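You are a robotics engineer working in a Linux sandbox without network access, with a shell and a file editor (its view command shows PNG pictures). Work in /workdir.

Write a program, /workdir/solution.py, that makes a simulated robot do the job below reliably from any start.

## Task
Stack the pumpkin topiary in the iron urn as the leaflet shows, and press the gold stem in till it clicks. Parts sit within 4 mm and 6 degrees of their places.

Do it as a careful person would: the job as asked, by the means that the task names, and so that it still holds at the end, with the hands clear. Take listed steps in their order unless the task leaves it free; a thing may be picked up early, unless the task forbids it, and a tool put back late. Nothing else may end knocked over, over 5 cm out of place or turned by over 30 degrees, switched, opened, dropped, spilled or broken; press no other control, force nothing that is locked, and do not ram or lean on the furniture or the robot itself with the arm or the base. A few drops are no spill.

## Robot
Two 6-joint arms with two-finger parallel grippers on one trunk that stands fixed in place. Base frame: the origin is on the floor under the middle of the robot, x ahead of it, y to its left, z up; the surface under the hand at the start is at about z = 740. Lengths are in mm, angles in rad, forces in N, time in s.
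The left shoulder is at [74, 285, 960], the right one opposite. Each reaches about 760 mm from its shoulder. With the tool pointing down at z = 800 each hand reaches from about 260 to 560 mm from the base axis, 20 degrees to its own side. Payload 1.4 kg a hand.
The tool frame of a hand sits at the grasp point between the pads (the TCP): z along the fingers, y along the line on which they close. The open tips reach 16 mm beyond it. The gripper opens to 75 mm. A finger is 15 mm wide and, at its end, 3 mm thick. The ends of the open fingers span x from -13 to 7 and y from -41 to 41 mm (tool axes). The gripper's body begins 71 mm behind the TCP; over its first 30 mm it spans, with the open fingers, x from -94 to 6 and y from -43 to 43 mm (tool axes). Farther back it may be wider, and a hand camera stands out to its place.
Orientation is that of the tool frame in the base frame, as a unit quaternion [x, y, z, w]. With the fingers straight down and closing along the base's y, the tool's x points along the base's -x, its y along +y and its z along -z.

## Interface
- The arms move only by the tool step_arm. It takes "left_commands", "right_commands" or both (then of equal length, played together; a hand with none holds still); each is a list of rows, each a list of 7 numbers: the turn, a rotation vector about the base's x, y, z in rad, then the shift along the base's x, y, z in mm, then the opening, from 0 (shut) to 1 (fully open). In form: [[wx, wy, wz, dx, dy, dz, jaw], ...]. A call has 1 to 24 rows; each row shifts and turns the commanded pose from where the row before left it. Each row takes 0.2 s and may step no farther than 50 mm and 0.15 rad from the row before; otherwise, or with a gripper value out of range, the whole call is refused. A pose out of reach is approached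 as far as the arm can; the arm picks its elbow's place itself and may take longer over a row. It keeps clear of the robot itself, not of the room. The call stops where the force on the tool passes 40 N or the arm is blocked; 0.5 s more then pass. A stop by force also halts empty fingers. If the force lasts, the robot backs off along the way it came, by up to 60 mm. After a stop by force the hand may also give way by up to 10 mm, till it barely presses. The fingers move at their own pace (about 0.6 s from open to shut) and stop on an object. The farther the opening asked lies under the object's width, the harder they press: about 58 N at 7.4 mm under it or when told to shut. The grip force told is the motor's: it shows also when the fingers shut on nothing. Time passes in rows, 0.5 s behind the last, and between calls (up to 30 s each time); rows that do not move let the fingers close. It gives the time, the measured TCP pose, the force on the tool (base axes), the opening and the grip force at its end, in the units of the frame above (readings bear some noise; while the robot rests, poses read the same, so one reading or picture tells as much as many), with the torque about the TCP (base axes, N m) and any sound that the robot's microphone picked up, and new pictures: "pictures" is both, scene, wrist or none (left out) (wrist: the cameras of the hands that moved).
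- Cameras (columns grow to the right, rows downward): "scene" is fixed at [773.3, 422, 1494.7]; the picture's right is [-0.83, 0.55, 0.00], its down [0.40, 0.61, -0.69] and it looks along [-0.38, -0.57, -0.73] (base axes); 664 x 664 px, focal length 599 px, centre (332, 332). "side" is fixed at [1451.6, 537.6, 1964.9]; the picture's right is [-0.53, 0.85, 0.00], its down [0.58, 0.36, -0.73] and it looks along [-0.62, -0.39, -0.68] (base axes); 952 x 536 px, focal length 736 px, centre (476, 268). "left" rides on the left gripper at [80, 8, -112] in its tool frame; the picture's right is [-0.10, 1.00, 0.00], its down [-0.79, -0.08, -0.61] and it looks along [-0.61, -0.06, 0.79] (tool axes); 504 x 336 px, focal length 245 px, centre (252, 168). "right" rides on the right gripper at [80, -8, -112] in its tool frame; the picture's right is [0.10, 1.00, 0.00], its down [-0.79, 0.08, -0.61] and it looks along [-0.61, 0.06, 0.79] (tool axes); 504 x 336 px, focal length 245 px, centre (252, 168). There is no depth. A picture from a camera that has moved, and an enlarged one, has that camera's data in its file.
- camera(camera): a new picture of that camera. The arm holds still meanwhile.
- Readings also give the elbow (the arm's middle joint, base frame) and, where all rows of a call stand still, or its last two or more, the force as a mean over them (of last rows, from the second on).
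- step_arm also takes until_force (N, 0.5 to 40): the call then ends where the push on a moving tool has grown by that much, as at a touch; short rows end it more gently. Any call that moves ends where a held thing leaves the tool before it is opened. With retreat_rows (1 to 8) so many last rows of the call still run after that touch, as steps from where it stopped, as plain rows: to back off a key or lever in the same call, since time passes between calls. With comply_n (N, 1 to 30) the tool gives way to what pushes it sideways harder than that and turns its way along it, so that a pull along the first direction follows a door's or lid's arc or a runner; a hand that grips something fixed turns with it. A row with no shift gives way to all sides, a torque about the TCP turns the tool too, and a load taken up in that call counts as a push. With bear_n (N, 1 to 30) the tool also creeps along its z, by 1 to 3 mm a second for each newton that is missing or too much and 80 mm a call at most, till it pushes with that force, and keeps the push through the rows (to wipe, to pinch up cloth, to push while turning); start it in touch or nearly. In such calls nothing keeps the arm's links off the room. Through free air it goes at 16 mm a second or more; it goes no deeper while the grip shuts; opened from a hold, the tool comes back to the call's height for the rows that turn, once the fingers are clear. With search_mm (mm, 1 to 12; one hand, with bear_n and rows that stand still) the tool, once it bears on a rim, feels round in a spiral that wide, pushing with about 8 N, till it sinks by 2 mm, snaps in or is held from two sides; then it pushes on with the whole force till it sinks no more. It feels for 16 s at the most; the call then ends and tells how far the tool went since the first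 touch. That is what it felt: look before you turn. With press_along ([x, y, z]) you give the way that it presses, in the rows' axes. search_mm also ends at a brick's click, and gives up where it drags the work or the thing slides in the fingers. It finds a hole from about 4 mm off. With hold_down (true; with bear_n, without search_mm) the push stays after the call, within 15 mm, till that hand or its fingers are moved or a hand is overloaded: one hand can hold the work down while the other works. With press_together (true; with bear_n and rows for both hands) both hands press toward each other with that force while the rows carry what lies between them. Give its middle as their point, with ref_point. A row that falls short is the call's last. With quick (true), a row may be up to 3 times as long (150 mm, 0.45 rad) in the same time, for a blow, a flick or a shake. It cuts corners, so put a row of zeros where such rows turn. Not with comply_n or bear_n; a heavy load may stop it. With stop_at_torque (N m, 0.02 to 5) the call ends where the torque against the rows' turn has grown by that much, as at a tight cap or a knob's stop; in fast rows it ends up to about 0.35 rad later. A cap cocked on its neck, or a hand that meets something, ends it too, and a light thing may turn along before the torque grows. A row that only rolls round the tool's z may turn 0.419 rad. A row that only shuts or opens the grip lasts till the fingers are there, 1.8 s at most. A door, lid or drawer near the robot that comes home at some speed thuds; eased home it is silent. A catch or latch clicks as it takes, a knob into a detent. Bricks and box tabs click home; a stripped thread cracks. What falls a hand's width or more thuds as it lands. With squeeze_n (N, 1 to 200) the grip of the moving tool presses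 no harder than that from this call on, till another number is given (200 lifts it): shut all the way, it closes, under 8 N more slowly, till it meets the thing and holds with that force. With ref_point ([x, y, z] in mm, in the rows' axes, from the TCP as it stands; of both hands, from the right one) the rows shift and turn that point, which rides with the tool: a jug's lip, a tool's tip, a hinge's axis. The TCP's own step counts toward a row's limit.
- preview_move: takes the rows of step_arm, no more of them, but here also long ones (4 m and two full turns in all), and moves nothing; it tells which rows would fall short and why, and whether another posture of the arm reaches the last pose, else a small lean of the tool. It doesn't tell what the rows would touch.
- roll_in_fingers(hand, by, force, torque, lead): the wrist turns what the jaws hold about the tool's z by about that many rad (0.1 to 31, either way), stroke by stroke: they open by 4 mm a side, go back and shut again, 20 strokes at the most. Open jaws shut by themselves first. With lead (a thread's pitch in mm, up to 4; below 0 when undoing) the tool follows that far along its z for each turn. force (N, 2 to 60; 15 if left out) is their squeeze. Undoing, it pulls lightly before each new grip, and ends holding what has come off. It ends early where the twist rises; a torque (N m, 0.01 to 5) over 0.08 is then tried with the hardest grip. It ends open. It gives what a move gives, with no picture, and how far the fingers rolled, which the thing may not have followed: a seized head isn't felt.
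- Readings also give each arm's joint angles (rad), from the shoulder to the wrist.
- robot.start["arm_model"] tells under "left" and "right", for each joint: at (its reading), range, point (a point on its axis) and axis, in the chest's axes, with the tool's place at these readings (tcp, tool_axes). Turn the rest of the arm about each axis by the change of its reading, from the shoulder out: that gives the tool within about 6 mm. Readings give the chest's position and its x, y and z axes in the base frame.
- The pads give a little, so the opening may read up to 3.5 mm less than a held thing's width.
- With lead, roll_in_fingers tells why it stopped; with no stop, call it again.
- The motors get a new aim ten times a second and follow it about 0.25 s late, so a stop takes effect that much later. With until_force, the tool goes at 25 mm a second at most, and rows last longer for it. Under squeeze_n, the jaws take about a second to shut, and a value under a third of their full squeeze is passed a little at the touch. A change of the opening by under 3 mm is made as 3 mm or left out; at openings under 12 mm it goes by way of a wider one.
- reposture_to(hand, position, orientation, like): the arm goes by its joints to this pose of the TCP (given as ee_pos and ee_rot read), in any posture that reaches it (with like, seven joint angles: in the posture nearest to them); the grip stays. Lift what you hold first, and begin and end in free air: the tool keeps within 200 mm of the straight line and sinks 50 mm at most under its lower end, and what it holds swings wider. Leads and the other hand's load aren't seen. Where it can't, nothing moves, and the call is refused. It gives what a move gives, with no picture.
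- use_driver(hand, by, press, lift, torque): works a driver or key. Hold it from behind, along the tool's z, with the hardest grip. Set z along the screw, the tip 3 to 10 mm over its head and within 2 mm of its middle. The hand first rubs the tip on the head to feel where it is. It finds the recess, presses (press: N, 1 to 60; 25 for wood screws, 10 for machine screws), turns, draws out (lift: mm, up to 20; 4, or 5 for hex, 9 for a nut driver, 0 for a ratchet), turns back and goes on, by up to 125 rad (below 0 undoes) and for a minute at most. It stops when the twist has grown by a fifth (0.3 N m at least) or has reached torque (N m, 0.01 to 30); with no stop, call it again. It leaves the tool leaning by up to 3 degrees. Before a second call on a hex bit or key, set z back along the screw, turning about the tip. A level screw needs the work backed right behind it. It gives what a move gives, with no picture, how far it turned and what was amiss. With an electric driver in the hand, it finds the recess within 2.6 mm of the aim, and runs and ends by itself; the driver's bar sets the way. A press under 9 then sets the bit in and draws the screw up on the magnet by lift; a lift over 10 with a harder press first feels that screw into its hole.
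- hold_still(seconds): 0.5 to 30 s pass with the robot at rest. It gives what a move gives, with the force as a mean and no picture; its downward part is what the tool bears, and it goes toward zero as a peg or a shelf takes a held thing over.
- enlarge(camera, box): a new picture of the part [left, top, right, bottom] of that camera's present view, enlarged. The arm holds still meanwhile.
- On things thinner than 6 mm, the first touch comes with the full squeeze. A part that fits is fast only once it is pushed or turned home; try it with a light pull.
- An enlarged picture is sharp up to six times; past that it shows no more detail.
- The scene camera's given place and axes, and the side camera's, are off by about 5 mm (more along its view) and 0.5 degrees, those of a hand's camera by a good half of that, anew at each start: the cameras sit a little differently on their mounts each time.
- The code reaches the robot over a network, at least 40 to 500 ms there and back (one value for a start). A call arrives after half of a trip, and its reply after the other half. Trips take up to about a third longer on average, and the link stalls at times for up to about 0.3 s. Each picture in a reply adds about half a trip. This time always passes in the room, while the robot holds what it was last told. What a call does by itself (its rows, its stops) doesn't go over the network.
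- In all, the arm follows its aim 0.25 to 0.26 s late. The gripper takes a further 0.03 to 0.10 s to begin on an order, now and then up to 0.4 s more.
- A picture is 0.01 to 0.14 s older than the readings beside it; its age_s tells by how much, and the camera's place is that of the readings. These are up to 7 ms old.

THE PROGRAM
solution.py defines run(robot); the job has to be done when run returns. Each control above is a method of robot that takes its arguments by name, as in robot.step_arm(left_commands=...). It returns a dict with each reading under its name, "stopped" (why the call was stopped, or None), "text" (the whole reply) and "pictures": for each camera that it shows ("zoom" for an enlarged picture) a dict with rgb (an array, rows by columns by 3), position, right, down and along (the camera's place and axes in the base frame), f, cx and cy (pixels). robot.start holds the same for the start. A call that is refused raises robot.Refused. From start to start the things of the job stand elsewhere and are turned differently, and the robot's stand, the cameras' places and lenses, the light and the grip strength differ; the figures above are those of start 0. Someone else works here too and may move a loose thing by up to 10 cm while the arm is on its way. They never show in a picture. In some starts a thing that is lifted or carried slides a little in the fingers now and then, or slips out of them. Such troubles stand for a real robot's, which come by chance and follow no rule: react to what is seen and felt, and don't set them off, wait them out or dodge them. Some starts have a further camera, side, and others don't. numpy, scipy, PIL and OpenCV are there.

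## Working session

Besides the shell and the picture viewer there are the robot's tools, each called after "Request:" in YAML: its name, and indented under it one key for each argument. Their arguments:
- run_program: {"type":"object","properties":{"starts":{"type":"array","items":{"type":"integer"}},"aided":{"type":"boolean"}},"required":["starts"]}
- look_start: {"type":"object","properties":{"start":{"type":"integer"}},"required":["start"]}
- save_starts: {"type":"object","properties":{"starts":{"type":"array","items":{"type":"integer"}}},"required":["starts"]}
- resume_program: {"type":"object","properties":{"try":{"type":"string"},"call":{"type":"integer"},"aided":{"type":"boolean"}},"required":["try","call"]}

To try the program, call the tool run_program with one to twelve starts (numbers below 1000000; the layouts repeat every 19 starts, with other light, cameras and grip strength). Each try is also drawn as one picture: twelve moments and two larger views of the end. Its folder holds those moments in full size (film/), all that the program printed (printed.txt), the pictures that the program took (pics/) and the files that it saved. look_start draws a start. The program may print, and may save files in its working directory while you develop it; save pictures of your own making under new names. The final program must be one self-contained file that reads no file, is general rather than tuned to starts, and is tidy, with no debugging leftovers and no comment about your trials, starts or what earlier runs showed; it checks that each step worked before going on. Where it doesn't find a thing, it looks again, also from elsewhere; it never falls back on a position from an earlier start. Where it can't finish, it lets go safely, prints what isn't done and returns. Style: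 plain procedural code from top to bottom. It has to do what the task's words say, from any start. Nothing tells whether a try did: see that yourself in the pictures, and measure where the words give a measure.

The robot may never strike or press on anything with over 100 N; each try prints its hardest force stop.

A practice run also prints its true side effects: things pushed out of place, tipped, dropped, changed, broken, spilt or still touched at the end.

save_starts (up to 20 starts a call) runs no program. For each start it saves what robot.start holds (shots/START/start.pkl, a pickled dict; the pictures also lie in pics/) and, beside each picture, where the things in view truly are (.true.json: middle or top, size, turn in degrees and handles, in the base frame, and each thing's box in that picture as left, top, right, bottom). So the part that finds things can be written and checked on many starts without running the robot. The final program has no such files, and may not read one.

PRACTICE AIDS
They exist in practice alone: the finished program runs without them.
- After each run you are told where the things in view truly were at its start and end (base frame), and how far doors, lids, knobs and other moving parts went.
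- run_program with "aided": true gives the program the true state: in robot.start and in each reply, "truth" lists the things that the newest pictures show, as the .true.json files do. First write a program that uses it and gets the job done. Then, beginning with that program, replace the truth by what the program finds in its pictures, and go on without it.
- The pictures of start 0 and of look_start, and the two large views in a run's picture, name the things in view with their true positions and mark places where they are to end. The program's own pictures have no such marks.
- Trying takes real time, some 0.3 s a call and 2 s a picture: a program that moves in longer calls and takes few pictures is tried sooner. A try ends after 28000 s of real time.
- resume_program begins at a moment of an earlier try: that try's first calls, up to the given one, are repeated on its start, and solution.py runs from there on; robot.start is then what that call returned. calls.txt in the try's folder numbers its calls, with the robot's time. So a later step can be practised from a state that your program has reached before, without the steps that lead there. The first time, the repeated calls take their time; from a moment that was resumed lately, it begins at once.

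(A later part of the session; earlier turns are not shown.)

```bash
cd /workdir && cat parts/6_plan.py parts/7_move.py
```

```text
# ---------------------------------------------------------------- room to move

FINGER_BALLS = 30
random = np.random.default_rng(0)


def extent(name):
    """A thing's greatest radius, and the heights of its foot and its top."""
    points = MESHES[name]["points"]
    return norm(points[:, :2], axis=1).max(), points[:, 2].min(), points[:, 2].max()


def prism(frame, bottom, top, radius=0.0, half_x=0.0, half_y=0.0):
    """An upright box with rounded sides: a cylinder, or a plain box."""
    return inv(frame @ shift(0, 0, (bottom + top) / 2)), (half_x, half_y, (top - bottom) / 2, radius)


def bulk(name):
    frame, (radius, foot, top) = where(name), extent(name)
    if name == "leaflet":
        return [prism(frame @ LEAFLET_FACE, -5, 310, 10, 210, 0),
                prism(frame @ shift(0, 135, 0), 0, 140, 10, 210, 65)]
    return {"urn": [prism(frame, 0, top, 50), prism(frame, 0, 15, 0, 42, 42)],
            "collar": [prism(frame, 0, 2.8, radius), prism(frame, 0, top, 18.2)],
            "pumpkin": [prism(frame, 0, top, 0.8 * radius), prism(frame, 0, 0.85 * top, radius)],
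            "holder": [prism(frame, 0, top, 0, 80, 25)],
            "stem": [prism(frame @ shift(2, 0, 0), foot, top, 10, 2)],
            }.get(kind(name), [prism(frame, foot, top, radius)])


def distances(points, prisms):
    """How far each point is from the nearest of the prisms."""
    points = points.astype(np.float32)
    nearest = np.full(points.shape[:-1], 999, np.float32)
    for frame, (half_x, half_y, half_z, radius) in prisms:
        x, y, z = np.moveaxis(np.abs(carry(frame.astype(np.float32), points)), -1, 0)
        out = np.hypot(np.maximum(x - half_x, 0), np.maximum(y - half_y, 0)) - radius
        nearest = np.minimum(nearest, np.hypot(np.maximum(out, 0), np.maximum(z - half_z, 0)))
    return nearest


def held(hand):
    return next((name for name in found() if parents[name] == TOOL[hand]), None)


def surroundings(hand, ignore=None):
    """The prisms of the things and the other arm's balls, as this arm has to avoid them."""
    other = OTHER[hand]
    balls = arm_balls(other, now[other + "_opening"])
    balls = balls[balls[:, 4] > 4]
    return ([piece for name in found() if name not in (ignore, held(hand)) for piece in bulk(name)],
            balls_at(other, read_joints(other), balls), balls[:, 4])


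def load_balls(hand):
    """Balls that cover what the hand holds."""
    name = held(hand)
    if name is None:
        return np.zeros((0, 5))
    radius, foot, top = extent(name)
    if kind(name) == "collar":
        angle = np.arange(12) * 30 * DEG
        centres, size = np.c_[np.cos(angle), np.sin(angle), 0 * angle] * (radius - 6) + (0, 0, 3), 6
    elif kind(name) == "pumpkin":
        centres, size = [(0, 0, top / 2)], radius
    else:
        size = min(radius, 10)
        centres = [(0, 0, z) for z in np.linspace(foot + size / 2, top - size / 2, 4)]
    return np.array([(6, *centre, size) for centre in carry(poses[name], centres)])


def clearances(hand, joints, balls, around):
    """For a stack of postures: each ball's centre, and its room to all but the table."""
    prisms, others, other_sizes = around
    centres, outer = balls_at(hand, joints, balls), balls[:, 0] >= 3
    room = distances(centres, prisms)
    squares = (centres ** 2).sum(-1)[..., None] + (others ** 2).sum(-1) - 2 * centres @ others.T
    room = np.minimum(room, (np.sqrt(np.abs(squares)) - other_sizes).min(-1))
    # The robot keeps clear of itself by its readings, so both those and the true pose count.
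    stand = [prism(PLATFORM, -30, 30, 0, 120, 430), prism(shift(-40), 870, 1600, 35)]
    column = [prism(shoulder(hand), -90, 40, 48)]
    links = shoulder(hand) @ link_frames(joints)
    frames = links[:, balls[:, 0].astype(int)]
    as_read = (frames[..., :3, :3] @ balls[:, 1:4, None])[..., 0] + frames[..., :3, 3]
    as_true = carry(shoulder(hand) @ inv(poses[hand + " base"]), centres)
    for points in (as_read, as_true):
        room = np.minimum(room, distances(points, stand) - 2)
        upper_arm = distances(carry(inv(links[:, 1]), points), [prism(shift(), 0, UPPER_ARM, 40)])
        own = np.minimum(distances(points, column), upper_arm)
        room = np.where(outer, np.minimum(room, own), room)
    return centres, room - balls[:, 4]


def find_path(hand, goal, direct):
    """Postures from the present one to the goal with room between them, or None."""
    start, around = read_joints(hand), surroundings(hand)
    balls = np.r_[arm_balls(hand, now[hand + "_opening"]), load_balls(hand)]

    def room_at(joints):
        centres, room = clearances(hand, joints, balls, around)
        return centres, np.minimum(room, centres[..., 2] - balls[:, 4] - TABLE)

    ends, end_room = room_at(np.array([start, goal]))

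    def roomy(joints):
        """Near the two ends the arm may be about as close to things as it is there."""
        centres, room = room_at(joints)
        away = norm(centres - ends[:, None], axis=-1)
        allowed = np.minimum(0.8 * end_room[:, None], 15) - 2 + 0.08 * away
        return (room > np.minimum(allowed.min(0), 22)).all(1)

    def length(a, b):
        return np.abs(b - a) @ (450, 450, 350, 200, 170, 110)

    def free(a, b):
        return roomy(np.linspace(a, b, int(length(a, b) / 22) + 2)).all()

    if direct and free(start, goal):
        return [start, goal]
    vias = start + random.beta(0.5, 0.5, (1500, 1)) * (goal - start)
    vias += random.normal((0, -0.2, 0, 0, 0, 0), 0.4, (1500, 6)) * random.uniform(0.15, 1.3, (1500, 1))
    vias = vias[spare(vias) > 0.03]
    vias = vias[roomy(vias)][:300]
    trees = [[start]], [[goal]]
    vias = vias[np.argsort(length(start, vias) + length(vias, goal))]
    for count, via in enumerate(np.r_[vias[:180:3], vias]):
        joins = []
        for tree in trees:
            near = tree[:1] + sorted(tree[1:], key=lambda path: length(path[-1], via))[:2 * (count > 60)]
            joins.append(next((path + [via] for path in near if free(path[-1], via)), None))
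            tree += [joins[-1]] * bool(joins[-1])
        if all(joins):
            path, short = joins[0] + joins[1][-2::-1], [0]
            while short[-1] < len(path) - 1:
                last, skips = short[-1], range(len(path) - 1, short[-1] + 1, -1)
                short.append(next((i for i in skips if i - last < len(path) - 1
                                   and free(path[last], path[i])), last + 1))
            return [path[i] for i in short]
    return None


def strain(joints):
    """The cost of a posture: near a joint's limit, or with the wrist far off straight."""
    margins = np.minimum(joints - JOINT_LOW, JOINT_HIGH - joints)
    cost = (np.clip(1 - margins / 0.35, 0, None) ** 2).sum(-1)
    cost += 0.3 * joints[..., 4] ** 2 + 0.1 * joints[..., 5] ** 2
    return np.where(spare(joints) > 0.03, cost, np.inf)


def cheapest(costs, count):
    return np.argsort(costs)[:min(count, np.isfinite(costs).sum())]


def viewpoints(hand, target, keep_off):
    """High postures on the arm's own side, best first, from which its camera sees the target."""
    spots = random.uniform((170, 60, 980), (520, 650, 1280), (5000, 3)) * (1, SIDE[hand], 1)
    ray = target - spots
    frames = (shift(*spots.T) @ spin(Z, np.arctan2(ray[:, 1], ray[:, 0]))
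              @ spin(Y, np.arctan2(norm(ray[:, :2], axis=1), ray[:, 2]))
              @ spin(Z, np.pi / 2 + random.uniform(-1.2, 1.2, len(ray))) @ spin(X, -19 * DEG))
    joints = joints_for(hand, frames @ inv(poses[hand]))
    balls = np.r_[arm_balls(hand, FULL_OPENING), load_balls(hand)]
    aside = np.minimum(-SIDE[hand] * ray[:, 1] - 300, SIDE[hand] * spots[:, 1] - 260)
    costs = strain(joints) + norm(ray, axis=1) / 400 + spots[:, 2] / 500 + np.maximum(-aside, 0) / 100
    joints = joints[cheapest(costs, 900)]
    if len(joints):
        centres, room = clearances(hand, joints, balls, surroundings(hand))
        apart = norm(centres[..., :2] - target[:2], axis=-1) - balls[:, 4]
        joints = joints[(room.min(1) > 36) & (apart.min(1) > keep_off)
                        & ((centres[..., 2] - balls[:, 4]).min(1) > TABLE + 130)]
    return joints


# ---------------------------------------------------------------- choosing grasps

def grip_width(name):
    return {"dowel": 9.8, "collar": 36.0, "stem": 13.0}.get(kind(name), 2 * extent(name)[0])


def open_width(name):
    return min(FULL_OPENING, grip_width(name) + (12 if kind(name) == "stem" else 18))


def hover_height(name):
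    return 0.5 * extent(name)[2] + 33 if kind(name) == "pumpkin" else 40.0


def grasps(hand, name):
    """Tool poses in the thing's frame that pinch it across its axis, each with a cost."""
    slopes, cants, depths = np.arange(-60, 95, 4), [0], [10.0]
    if kind(name) == "pumpkin":
        slopes, cants, depths = np.arange(-60, 95, 6), [-26, -14, 0, 14, 26], [5.0]
    elif kind(name) != "collar":
        slopes, depths = np.arange(-150, 155, 5), [8.5, 11, 13.5]
    azimuth, slope, cant, depth = grid(np.arange(0, 360, 9) * DEG, slopes * DEG,
                                       np.array(cants) * DEG, depths)
    height = {"dowel": 32.0, "stem": 12.5, "pumpkin": extent(name)[2] / 2 + 1,
              "collar": 4.4 + 5.5 * np.cos(slope) + 6 * np.abs(np.sin(slope))}[kind(name)]
    tools = (shift(0, 0, height) @ spin(Z, azimuth) @ spin(X, cant) @ spin(Y, -slope) @ DOWN
             @ shift(-0.5, 0, -depth))
    liked = 70 * DEG if kind(name) == "stem" else 27 * DEG
    costs = (slope - liked) ** 2 + 12 * cant ** 2 + 0.15 * (depth - depths[0])
    for grasp in now["failed"].get((hand, name), ()):
        costs += 0.5 * np.exp(-((tools - grasp)[:, :3, :3] ** 2).sum((1, 2)) / 0.4)
    return tools, costs


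def way_out(tools, height):
    """Where open fingers withdraw to: up, and back along the tool."""
    return shift(0, 0, 0.6 * height) @ tools @ shift(0, 0, -0.6 * height)


def pick_stations(name, tools):
    return [tools, shift(0, 0, hover_height(name) / 2) @ tools,
            shift(0, 0, hover_height(name)) @ tools]


def place_stations(name, tools, entry):
    return [tools, shift(0, 0, entry + 14) @ tools, way_out(tools, hover_height(name))]


def station_costs(hand, name, stations, around=None):
    """The cost of bringing the hand to each row of stations; room counts if `around` is given."""
    cost, postures = np.zeros(len(stations[0])), []
    closing = np.abs(stations[0][:, 2, 1])
    cost[closing > 0.45] = np.inf
    if kind(name) in ("dowel", "stem"):
        cost += 25 * closing ** 2
    for tools in stations:
        usable = np.isfinite(cost)
        postures.append(np.zeros((len(cost), 6)))
        postures[-1][usable] = joints_for(hand, tools[usable])
        cost[usable] += strain(postures[-1][usable]) / len(stations)
    for joints in postures if around else ():
        usable = np.isfinite(cost)
        if usable.any():
            balls = arm_balls(hand, open_width(name))
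            centres, room = clearances(hand, joints[usable], balls, around)
            over_table = centres[..., 2] - balls[:, 4] - TABLE
            # A fingertip that touches the table at first rises again as the fingers shut.
            over_table[:, :FINGER_BALLS] += 4 * closing[usable, None]
            wide = np.minimum(room, over_table)[:, FINGER_BALLS:].min(1)
            fine = room[:, :FINGER_BALLS].min(1)
            tight = np.clip(1 - wide / 25, 0, 1) ** 2 + np.clip(1 - fine / 6, 0, 1) ** 2
            blocked = np.minimum(room, over_table).min(1) < 0.4
            cost[usable] += np.where(blocked, np.inf, tight)
    return cost


def placing_costs(hand, name, tools, seats, entry, around):
    """For each grasp: the cost of putting the thing at the best of the seats, and that seat."""
    frames, penalties = seats
    targets = frames[:, None] @ tools
    rough = station_costs(hand, name, place_stations(name, targets.reshape(-1, 4, 4), entry))
    best = (rough.reshape(len(frames), -1) + penalties[:, None]).argmin(0)
    stations = place_stations(name, targets[best, np.arange(len(tools))], entry)
    return station_costs(hand, name, stations, around) + penalties[best], frames[best]


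def picking_costs(hand, name, start, tools, costs, around):
    """The grasps' costs with that of the pick added; only the likeliest are checked for room."""
    rough = costs + station_costs(hand, name, pick_stations(name, start @ tools))
    usable, total = cheapest(rough, 1500), np.full(len(costs), np.inf)
    if len(usable):
        stations = pick_stations(name, start @ tools[usable])
        total[usable] = costs[usable] + station_costs(hand, name, stations, around)
    return total


def seats_at(name, frame, lax=False):
    """The poses that the leaflet allows at a place, and if lax slightly worse ones; with costs."""
    yaws = np.arange(0, 359 * DEG, SYMMETRY[kind(name)] or 20 * DEG)
    exact = frame @ spin(Z, yaws)
    if not lax:
        return exact, np.zeros(len(exact))
    yaw, toward = grid(yaws, np.arange(0, 360, 45) * DEG)
    tilted = frame @ spin(Z, toward) @ spin(Y, 3 * DEG) @ spin(Z, yaw - toward)
    turned = frame @ spin(Z, np.arange(7, 360, 15) * DEG)
    return np.r_[exact, tilted, turned], np.repeat([0, 2, 6], [len(exact), len(tilted), len(turned)])


def free_spots(name, count):
    """Poses at which the thing could rest on a free part of the table, among the others."""
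    spots = random.uniform(now["area"].min_bound, now["area"].max_bound, (30 * count, 2))
    inside = (np.c_[spots, np.ones(len(spots))] @ now["area"].equations.T < 0).all(1)
    spots = np.c_[spots, np.full(len(spots), TABLE + 10)][inside]
    others = [piece for other in found() if other != name for piece in bulk(other)]
    spots = spots[distances(spots, others) > max(extent(name)[0], 25) + 20][:count]
    return (shift(spots[:, 0], spots[:, 1], TABLE) @ spin(Z, random.uniform(0, 2 * np.pi, len(spots)))
            @ attitudes(name)[0][0])


def best_transfer(name, seats, entry):
    """The best single grasp that takes the thing to a seat, as (cost, hand, grasp, None)."""
    plans = [(np.inf, None, None, None)]
    for hand in SIDE:
        (tools, costs), around = grasps(hand, name), surroundings(hand, name)
        picking = picking_costs(hand, name, where(name), tools, costs, around)
        usable = cheapest(picking, 900)
        if len(usable):
            total = picking[usable] + placing_costs(hand, name, tools[usable], seats, entry, around)[0]
            plans.append((total.min(), hand, tools[usable[total.argmin()]], None))
    return min(plans, key=lambda plan: plan[0])


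def best_detour(name, seats, entry):
    """The best way to lay the thing down for a better grasp, as (cost, hand, grasp, spot)."""
    spots = free_spots(name, 160)
    onward, plans = np.full(len(spots), np.inf), [(np.inf, None, None, None)]
    for hand in SIDE:
        (tools, costs), around = grasps(hand, name), surroundings(hand, name)
        placing = costs + placing_costs(hand, name, tools, seats, entry, around)[0]
        usable = random.permutation(cheapest(placing, 1200))[:250]
        for i, spot in enumerate(spots if len(usable) else ()):
            total = picking_costs(hand, name, spot, tools[usable], placing[usable], around)
            onward[i] = min(onward[i], total.min())
    for hand in SIDE:
        (tools, costs), around = grasps(hand, name), surroundings(hand, name)
        picking = picking_costs(hand, name, where(name), tools, 0.3 * costs, around)
        usable = cheapest(picking, 200)
        for i in cheapest(onward, 40 if len(usable) else 0):
            there = (spots[i:i + 1], np.zeros(1))
            total = picking[usable] + placing_costs(hand, name, tools[usable], there, 0, around)[0]
            plans.append((onward[i] + total.min() / 2 + 0.8, hand, tools[usable[total.argmin()]], spots[i]))
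    return min(plans, key=lambda plan: plan[0])


def best_plan(name, place, entry):
    """The next move that brings the thing toward its place; its cost is infinite if there is none."""
    plan = best_transfer(name, seats_at(name, place), entry)
    for planner, lax, limit in ((best_detour, False, 2.5), (best_transfer, True, 4), (best_detour, True, 9)):
        if plan[0] > limit:
            plan = min(plan, planner(name, seats_at(name, place, lax), entry), key=lambda plan: plan[0])
    return plan
# ---------------------------------------------------------------- moving

STILL = np.zeros(6)
SQUEEZE = 40.0


def send(hand, steps, **options):
    """Move the commanded pose by these steps; False if the arm was stopped or fell short."""
    rows = []
    for step in steps:
        count = int(max(norm(step[:3]) / 48, norm(step[3:]) / 0.145)) + 1
        row = np.r_[step[3:] / count, step[:3] / count, now[hand + " jaw"] / FULL_OPENING]
        rows += [row.tolist()] * count
    for first in range(0, len(rows), 24):
        commands = {hand + "_commands": rows[first:first + 24]}
        reply = take_readings(now["robot"].step_arm(**commands, **options))
        now["clicked"] = now["clicked"] or "click" in reply["text"]
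        if reply["stopped"] or "out of reach" in reply["text"]:
            return False
    return True


def set_jaw(hand, opening, **options):
    if abs(opening - now[hand + " jaw"]) > 1 or options:
        now[hand + " jaw"] = opening
        send(hand, [STILL] * 4, **options)


def travel(hand, goal):
    """Bring the arm to a posture along a free path, starting and stopping gently."""
    for direct in (True, False, False):
        path = find_path(hand, goal, direct) if np.isfinite(goal).all() else None
        if path is None:
            continue
        tools = [read_pose(hand)]
        for start, end in zip(path, path[1:]):
            probe = link_frames(np.linspace(start, end, 9))[:, 6]
            steps = np.array([gap(a, b) for a, b in zip(probe, probe[1:])])
            count = 8 * max(norm(steps[:, :3], axis=1).max() / 26, norm(steps[:, 3:], axis=1).max() / 0.09)
            share = (1 - np.cos(np.linspace(0, np.pi, int(count) + 3)[1:, None])) / 2
            tools += list(shoulder(hand) @ link_frames(start + share * (end - start))[:, 6])
        if send(hand, [gap(a, b) for a, b in zip(tools, tools[1:])] + [STILL]):
            return True
        if now["stopped"]:
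            break
    return False


def step_to(hand, tool):
    """The step from the arm's reading to where the tool truly stands at this pose, or None."""
    joints = joints_for(hand, tool)
    if np.isfinite(joints).all():
        return gap(read_pose(hand), shoulder(hand) @ link_frames(joints)[6])
    return None


def reach(hand, tool, tolerance=0.7):
    """Move the tool straight to a pose nearby, and make up for friction and sag."""
    step, pushed = step_to(hand, tool), np.zeros(6)
    if step is None:
        return False
    count = int(max(norm(step[:3]) / 9, norm(step[3:]) / 0.05)) + 1
    if not send(hand, [step / count] * count + [STILL]):
        return False
    for _ in range(5):
        step = step_to(hand, tool)
        if norm(step[:3]) < tolerance and norm(step[3:]) < tolerance * DEG:
            return True
        if norm((pushed + step)[:3]) > 12 + tolerance:
            break
        pushed += step
        if not send(hand, [step]):
            return False
    step = step_to(hand, tool)
    if norm(pushed[:3]) > 7 and pushed[:3] @ step[:3] > 0.7 * norm(pushed[:3]):
        send(hand, [-0.6 * pushed])
    return norm(step[:3]) < 2 + tolerance


def holding(hand):
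    """Whether the fingers stand apart by about the width of what they took."""
    name = held(hand)
    return name is not None and 0.6 < now[hand + "_opening"] / grip_width(name) < 1.35


def height_over(name, seat):
    return (inv(seat) @ where(name))[2, 3]


def lower(hand, name, seat, entry, firm=False):
    """Let a held thing down a seat's axis till it bears; returns how far the arm was pushed back."""
    pushed, total = 0.0, np.zeros(6)
    upright = pose(np.eye(3), seat[:3, 3])
    for _ in range(60):
        height = height_over(name, upright)
        entered = height < entry - 2.5
        if firm and entered:
            done = now["clicked"] or pushed > 75 or now[hand + "_ft_force"][Z] > 33
        else:
            done = pushed > (13 if entered and height > 2 else 7)
        if done or height < -6 or not holding(hand):
            break
        stride = 5.0 if entered or height > entry + 7 else 2.0
        aside = step_to(hand, shift(0, 0, height) @ seat @ inv(poses[name]))
        down = step_to(hand, shift(0, 0, -stride) @ where(TOOL[hand]))
        if aside is None or down is None:
            break
        step, before = down + (0.6 if entered else 1.0) * aside, read_pose(hand)
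        if not send(hand, [step / 2] * 2):
            return np.zeros(6)
        total += step - gap(before, read_pose(hand))
        pushed = -total[Z]
    return total


def ease_off(hand, pushed):
    """Take back a push, all but what friction holds."""
    if norm(pushed[:3]) > 3:
        count = int(norm(pushed[:3]) / 8) + 1
        send(hand, [-pushed * (1 - 3 / norm(pushed[:3])) / count] * count)


def let_go(hand, name, parent):
    """Open the fingers and withdraw them from a thing, which now belongs to its parent."""
    hand_over(name, parent)
    set_jaw(hand, open_width(name))
    reach(hand, way_out(where(TOOL[hand]), hover_height(name)), 3)
```

```bash
cd /workdir && cat parts/8_job.py dev/hooks.py dev/lg.sh
```

```text
# ---------------------------------------------------------------- the job

# The leaflet's steps: each part, and the height of its place over the urn's foot.
STACK = (("dowel", 79.5), ("red collar", 98), ("orange pumpkin", 112),
         ("dowel", 145.5), ("yellow collar", 164), ("white pumpkin", 178),
         ("dowel", 205.5), ("brown collar", 224), ("green pumpkin", 238), ("gold stem", 278))
ON_TABLE = ("red collar", "yellow collar", "orange pumpkin", "urn", "white pumpkin",
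            "green pumpkin", "brown collar", "dowel holder", "stem rest", "gold stem")
TABLE_MIDDLE = np.array([450.0, 0.0, TABLE])


def fixed_cameras():
    return [camera for camera in lenses if camera not in SIDE]


def watch(hand, target, keep_off):
    """Bring an arm to a high posture on its own side, with its camera on the target."""
    return any(travel(hand, joints) for joints in viewpoints(hand, target, keep_off)[:5])


def stack_top():
    """The highest thing of the stack, and the middle of its top."""
    names = ["urn"] + [name for name in found() if parents[name] == "urn"]
    tops = [carry(where(name), [(0, 0, extent(name)[2])])[0] for name in names]
    return max(zip(names, tops), key=lambda entry: entry[1][Z])


def rest(hand):
    """Take an arm out of the other one's way, to where it watches the stack."""
    target = stack_top()[1] if "urn" in poses else TABLE_MIDDLE
    return watch(hand, target, 190) or watch(hand, target, 110)


def search_for(names, cameras):
    """Seek these things in a whole picture of each camera; returns those still missing."""
    for camera in cameras:
        if any(name not in poses for name in names):
            picture = snapshot(camera)
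            sight_all(picture)
            for name in names:
                if name not in poses:
                    seek(picture, name)
    return [name for name in names if name not in poses]


def search_around(names, rounds):
    """Go on seeking with the hands' cameras on ever other parts of the table."""
    for _ in range(rounds):
        for hand in SIDE:
            if any(name not in poses for name in names) and held(hand) is None:
                watch(hand, TABLE_MIDDLE + random.uniform((-220, -60, 0), (120, 400, 0)) * (1, SIDE[hand], 1), 0)
                search_for(names, [hand, "scene"])
                rest(hand)
    return [name for name in names if name not in poses]


def find_again(name, cameras):
    """Seek a thing that isn't where it was; of the turns that look alike it keeps the nearest."""
    before = where(name) if name in found() else None
    poses.pop(name, None)
    if search_for([name], cameras + fixed_cameras()):
        return False
    if before is not None and kind(name) in ("urn", "holder"):
        period = SYMMETRY[kind(name)]
        turn = heading(before) - heading(poses[name])
        poses[name] = poses[name] @ spin(Z, period * np.round(turn / period))
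    return True


def survey():
    """Find the things, and get to know the arms' errors by them."""
    pictures = {camera: snapshot(camera) for camera in lenses}
    for hand in SIDE:
        sight(pictures[hand], TOOL[hand])
    places = leaflet_places()
    evidence = sum(leaflet_evidence(picture, places) for picture in pictures.values())
    assume("leaflet", places[evidence.argmax()], None, doubt(1, 1, 1, 1))
    for name in ON_TABLE:
        seek(pictures["scene"], name)
    for hand in SIDE:
        sight_all(pictures[hand])
    for hand in SIDE:
        rest(hand)
    for hand in SIDE:
        watch(hand, TABLE_MIDDLE + (-40, 170 * SIDE[hand], 0), 60)
        picture = snapshot(hand)
        sight(picture, TOOL[hand])
        sight_all(picture)
        for name in ON_TABLE:
            if name not in poses:
                seek(picture, name)
        rest(hand)
    search_for(ON_TABLE, list(lenses))
    search_around(ON_TABLE, 1)
    missing = search_around([name for name in ON_TABLE if name != "stem rest"], 4)
    for dowel, x in zip(DOWELS, (-55, 0, 55)):
        assume(dowel, shift(x, 0, 6), "dowel holder", doubt(0.4, 0.3, 1.0, 0.1))
    if not missing:
        now["area"] = ConvexHull([where(name)[:2, 3] for name in found()])
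    return missing


def choose_front():
    """The urn's foot is square; count as its front the side that suits the stem best."""
    fronts = [poses["urn"] @ spin(Z, turn) for turn in (0, 90 * DEG)]
    costs = [best_transfer("gold stem", seats_at("gold stem", front @ shift(0, 0, STACK[-1][1])), 11)[0]
             for front in fronts]
    poses["urn"] = fronts[int(np.argmin(costs))]


def place_of(height):
    """A place on the stack: upright, over the middle of what is now its top."""
    urn, top = where("urn"), stack_top()[1]
    return pose(urn[:3, :3], np.r_[top[:2], urn[Z, 3] + height])


def entry_of(name, height):
    """How far a part goes down from where it first meets the stack."""
    return stack_top()[1][Z] - place_of(height)[Z, 3] - extent(name)[1]


def pick(hand, name, grasp):
    """Come over a thing, check that it is still there, grip it and lift it."""
    set_jaw(hand, open_width(name))
    hover = shift(0, 0, hover_height(name))
    if not travel(hand, joints_for(hand, hover @ where(name) @ grasp)):
        return False
    group = [name] + ["dowel holder"] * (parents[name] == "dowel holder")
    if not look(hand, *group) & set(group) and not sight_all(snapshot(hand)) & set(group):
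        find_again(group[-1], [hand])
        return False
    for share in (1, 0.45):
        if not reach(hand, shift(0, 0, share * hover_height(name)) @ where(name) @ grasp, 2):
            return False
    if not look(hand, name) & set(group) or not reach(hand, where(name) @ grasp):
        reach(hand, hover @ where(name) @ grasp, 3)
        return False
    support = parents[name]
    set_jaw(hand, 0, squeeze_n=60 if kind(name) == "stem" else SQUEEZE)
    send(hand, [STILL] * 3)
    hand_over(name, TOOL[hand])
    if not holding(hand):
        let_go(hand, name, support)
        loosen(name, doubt(4, 1, 1, 6))
        return False
    grip = grasp[:3, 3] + grasp[:3, 2] * 8
    poses[name][Y, 3] -= carry(poses[name], [grip])[0, Y]
    loosen(name, doubt(0.7, 0.7, 2, 2))
    if support:
        loosen(support, doubt(1, 0, 0, 1))
    reach(hand, hover @ where(TOOL[hand]), 3)
    return holding(hand)


def lay_down(hand, name, spot):
    """Put what the hand holds on the table."""
    tool = spot @ inv(poses[name])
    if not travel(hand, joints_for(hand, shift(0, 0, 30) @ tool)) or not holding(hand):
        return False
    loosen(name, doubt(1.5, 1.5, 3, 3))
    look(hand, name)
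    reach(hand, shift(0, 0, 8) @ spot @ inv(poses[name]), 2)
    ease_off(hand, lower(hand, name, spot, -9))
    if not holding(hand):
        return False
    let_go(hand, name, None)
    settled = pose(spot[:3, :3], np.r_[poses[name][:2, 3], spot[Z, 3]])
    assume(name, settled, None, resting_poses(name)[1] * (0.3, 0.3, 1, 1, 1, 1))
    look(hand, name)
    return True


def put_aside(hand):
    """Free a hand of what it holds, on the handiest free spot; forget what it has lost."""
    name = held(hand)
    send(hand, [STILL] * 4)
    for _ in range(3):
        if holding(hand):
            spots = free_spots(name, 400)
            seats = (spots, norm(spots[:, :3, 3] - where(name)[:3, 3], axis=1) / 300)
            cost, spot = placing_costs(hand, name, inv(poses[name])[None], seats, 0, surroundings(hand))
            if np.isfinite(cost[0]) and lay_down(hand, name, spot[0]):
                return
    if not holding(hand):
        del poses[name]
        set_jaw(hand, FULL_OPENING)


def line_up(hand, name, height):
    """Hold a part just over its place, by what the cameras show; returns its seat, or None."""
    base, entry = stack_top()[0], entry_of(name, height)
    for clearance in (14, 14, 5):
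        seats = seats_at(name, place_of(height), lax=True)
        nearness = [norm(gap(where(name), frame)[3:]) for frame in seats[0]]
        seats = (seats[0], seats[1] + 0.3 * np.array(nearness))
        cost, seat = placing_costs(hand, name, inv(poses[name])[None], seats, entry, surroundings(hand, base))
        if not np.isfinite(cost[0]):
            return None
        turn = inv(place_of(height)) @ seat[0]
        tool = shift(0, 0, entry + clearance) @ seat[0] @ inv(poses[name])
        step = gap(where(TOOL[hand]), tool)
        if norm(step[:3]) + 150 * norm(step[3:]) > 30:
            travel(hand, joints_for(hand, tool))
        if not holding(hand) or not reach(hand, tool, 1.5 if clearance > 5 else 0.7):
            return None
        loosen(name, doubt(1.5, 1.5, 3, 3) if clearance > 5 else doubt(0.4, 0.4, 0.8, 0.8))
        views = [look(camera, name, base) for camera in (hand, OTHER[hand], "scene")]
        if not any(name in view for view in views):
            return None
        if not any(base in view or "urn" in view for view in views):
            find_again("urn", [OTHER[hand]])
            return None
    return place_of(height) @ turn


def insert(hand, name, height):
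    """Set a held part on the stack; if it doesn't go down all the way, lift it and aim anew."""
    stem = kind(name) == "stem"
    for _ in range(4):
        if not holding(hand) or "urn" not in poses:
            break
        loosen(stack_top()[0], doubt(0.4, 0, 0.3, 0.3))
        seat, entry = line_up(hand, name, height), entry_of(name, height)
        if seat is None or not reach(hand, shift(0, 0, entry + 3.5) @ seat @ inv(poses[name]), 0.45):
            continue
        now["clicked"] = False
        pushed = lower(hand, name, seat, entry, firm=stem)
        ease_off(hand, pushed)
        if holding(hand) and (now["clicked"] if stem else height_over(name, seat) < 2.5):
            let_go(hand, name, "urn")
            poses[name][Z, 3] = height
            loosen(name, doubt(0.5, 1.0, 1.5, 2))
            return True
        reach(hand, shift(0, 0, entry + 12 - height_over(name, seat)) @ where(TOOL[hand]), 3)
    return False


def sits_well(name, height):
    frame = relative(name, "urn")[0]
    return norm(frame[:3, 3] - (0, 0, height)) < 3 and lean(frame) < 5 * DEG


def add_part(name, height):
    """Bring one part to its place, and see that it sits there."""
    for _ in range(9):
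        for lost in [thing for thing in ("urn", "dowel holder", name) if thing not in poses]:
            if not find_again(lost, list(SIDE)) and search_around([lost], 3):
                return False
        cost, hand, grasp, spot = best_plan(name, place_of(height), entry_of(name, height))
        if not np.isfinite(cost):
            for hand in SIDE:
                rest(hand)
                sight_all(snapshot(hand))
            continue
        inserted = pick(hand, name, grasp) and (
            insert(hand, name, height) if spot is None else lay_down(hand, name, spot) and False)
        if not inserted:
            now["failed"].setdefault((hand, name), []).append(grasp)
        if held(hand):
            put_aside(hand)
        if held(hand):
            return False
        seen = set().union(*(look(camera, name) for camera in SIDE)) if inserted else set()
        rest(hand)
        if inserted:
            if name not in seen and not any(name in look(camera, name) for camera in lenses):
                del poses[name]
            elif sits_well(name, height):
                return True
    return False


def handiest_dowel(height):
    loose = [name for name in DOWELS if name in found() and parents[name] != "urn"]
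    seats = seats_at("dowel", place_of(height))
    return min(loose, key=lambda name: best_transfer(name, seats, entry_of(name, height))[0])


def run(robot):
    begin(robot)
    now.update({hand + " jaw": FULL_OPENING for hand in SIDE}, clicked=False, failed={})
    missing = survey()
    if missing:
        print("Not done: nothing is stacked, as these were not found:", ", ".join(missing))
        return
    choose_front()
    for number, (part, height) in enumerate(STACK):
        name = handiest_dowel(height) if part == "dowel" else part
        if not add_part(name, height):
            print("Not done:", ", ".join(part for part, _ in STACK[number:]))
            return
    print("The topiary is stacked and the stem has clicked in.")


# ================= development hooks =================
import pickle, time, functools, traceback
np.set_printoptions(precision=2, suppress=True, linewidth=220)
OUT = open('out.txt', 'w'); STATES = []; DEPTH = [0]; CALLS = [0]; TRUTH = {}
def say(*a): print('%6.1f' % now.get('time', 0), '  ' * DEPTH[0], *a, file=OUT, flush=True)
def brief(x):
    if isinstance(x, np.ndarray):
        if x.shape == (4, 4): return 'P%s/%.0f/%.0f' % (x[:3, 3].round(1), np.degrees(lean(x)), np.degrees(heading(x)))
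        return str(x) if x.size < 8 else 'arr%s' % (x.shape,)
    if isinstance(x, (tuple, list)): return '(' + ', '.join(brief(y) for y in x[:10]) + ')'
    if isinstance(x, set): return '{' + ','.join(sorted(n[:3] + n.split()[-1][:1] for n in x)) + '}'
    if isinstance(x, dict): return x.get('camera', 'dict')
    if isinstance(x, float): return '%.2f' % x
    return str(x)
def trace(fn, enter=False, extra=None, skip=lambda r: False):
    f = globals()[fn]
    def g(*a, **k):
        if enter: say('>', fn, *[brief(x) for x in a]); DEPTH[0] += 1
        t = time.process_time()
        try: r = f(*a, **k)
        finally: DEPTH[0] -= enter
        if not skip(r): say('<' if enter else '-', fn, *([] if enter else [brief(x) for x in a]), '=', brief(r), extra(*a) if extra else '', '[%.1fs]' % (time.process_time() - t) if time.process_time() - t > 2 else '')
        return r
    globals()[fn] = g
TN = {'iron topiary urn': 'urn', 'red leaf collar': 'red collar', 'yellow leaf collar': 'yellow collar', 'brown leaf collar': 'brown collar', 'large orange stacking pumpkin': 'orange pumpkin', 'medium white stacking pumpkin': 'white pumpkin', 'small green stacking pumpkin': 'green pumpkin', 'topiary leaflet': 'leaflet'}
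def middle(n):
    P = MESHES[n]['points']; c = (P.min(0) + P.max(0)) / 2 if kind(n) != 'stem' else np.array([2, 0, 13.3])
    return carry(where(n), [c])[0]
def err(n):
    if n not in found(): return '--'
    T = now.get('truth') or []; T = T['things'] if isinstance(T, dict) else T
    ts = [t for t in T if TN.get(t['name'], t['name']) == ('dowel' if n in DOWELS else n)]
    if not ts: return ''
    t = min(ts, key=lambda t: norm(t['centre'] - middle(n)))
    return 'e%s t%d/%d' % ((middle(n) - t['centre']).round(1), np.degrees(lean(where(n))), t['tilt'])
_take = take_readings
def take_readings(reply):
    CALLS[0] += 1
    odd = [l for l in reply['text'].split('\n') if not l.startswith(('left_', 'right_', 'chest', 'time', 'left joints', 'right joints', 'truth')) and 'pictures' not in reply or False]
    odd = [l for l in reply['text'].split('\n') if any(w in l for w in ('reach', 'stop', 'sound', 'click', 'thud', 'hear', 'left the'))]
    if odd or reply.get('stopped'): say('!!', CALLS[0], reply.get('stopped'), odd)
    return _take(reply)
_snap = snapshot
def snapshot(camera, box=None):
    p = _snap(camera, box)
    STATES.append(dict(call=CALLS[0], camera=camera, f=p['f'], centre=p['centre'], now={k: v for k, v in now.items() if k not in ('robot', 'pictures', 'text', 'area')}, poses={k: v.copy() for k, v in poses.items()}, parents=dict(parents), errors={k: v.copy() for k, v in errors.items()}, lenses={k: dict(v) for k, v in lenses.items()}, cov=covariance[np.triu_indices(len(covariance))].copy()))
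    say('pic', CALLS[0], camera, box); return p
_fit = fit_outline; FITS = []
def fit_outline(*a):
    r = _fit(*a)
    if r: FITS.append(r)
    return r
_sight = sight
def sight(picture, name, *a, **k):
    FITS.clear(); r = _sight(picture, name, *a, **k)
    if FITS:
        f = max(FITS, key=lambda f: f['support'])
        say('    ', 'ok ' if r else 'NO ', name, 'sup %.2f col %.2f sur %.1f sh %.2f' % (f['support'], f['colour'], f['surprise'], f['share']), err(name) if name in MESHES else '')
    return r
def hinfo(hand, *a): return 'tcp %s F %s open %.1f' % (where(TOOL[hand])[:3, 3].round(1), now[hand + '_ft_force'], now[hand + '_opening'])
for fn in ('survey', 'add_part', 'pick', 'insert', 'line_up', 'lay_down', 'put_aside', 'find_again', 'search_around'): trace(fn, True)
for fn in ('best_transfer', 'best_detour', 'seek', 'watch', 'choose_front'): trace(fn)
trace('sits_well', extra=lambda n, h: brief(relative(n, 'urn')[0]))
trace('travel', extra=hinfo); trace('find_path', skip=lambda r: r is not None and len(r) == 2)
trace('reach', extra=lambda h, t, *a: 'miss %s' % (gap(where(TOOL[h]), t) * [1, 1, 1, 57, 57, 57]).round(1))
trace('lower', True, extra=lambda h, n, s, *a: hinfo(h) + ' off %s' % (gap(s, where(n)) * [1, 1, 1, 57, 57, 57]).round(1))
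trace('set_jaw', extra=hinfo)
_send = send
def send(hand, steps, **k):
    r = _send(hand, steps, **k)
    if any(f.name == 'lower' for f in traceback.extract_stack()[-3:]): say(' step', (sum(steps) * [1, 1, 1, 57, 57, 57]).round(1), hinfo(hand))
    return r
_run = run
def run(robot):
    try: _run(robot)
    except Exception: say(traceback.format_exc()); print(traceback.format_exc()[-600:])
    finally:
        say('errors', {k: np.degrees(v).round(1) for k, v in errors.items()}, 'cpu', time.process_time())
        with open('states.pkl', 'wb') as f: pickle.dump(STATES, f)
#!/bin/bash
# usage: lg.sh run from to [pattern to drop]
awk -v a=${2:-0} -v b=${3:-99999} '$1+0>=a && $1+0<=b' /workdir/runs/$1/out.txt | grep -vE "${4:- ok  | pic |find_path|watch|best_transfer.*dowel}" | sed 's/  */ /g; s/ pumpkin//g; s/ collar//g' | cut -c1-${5:-175}
```

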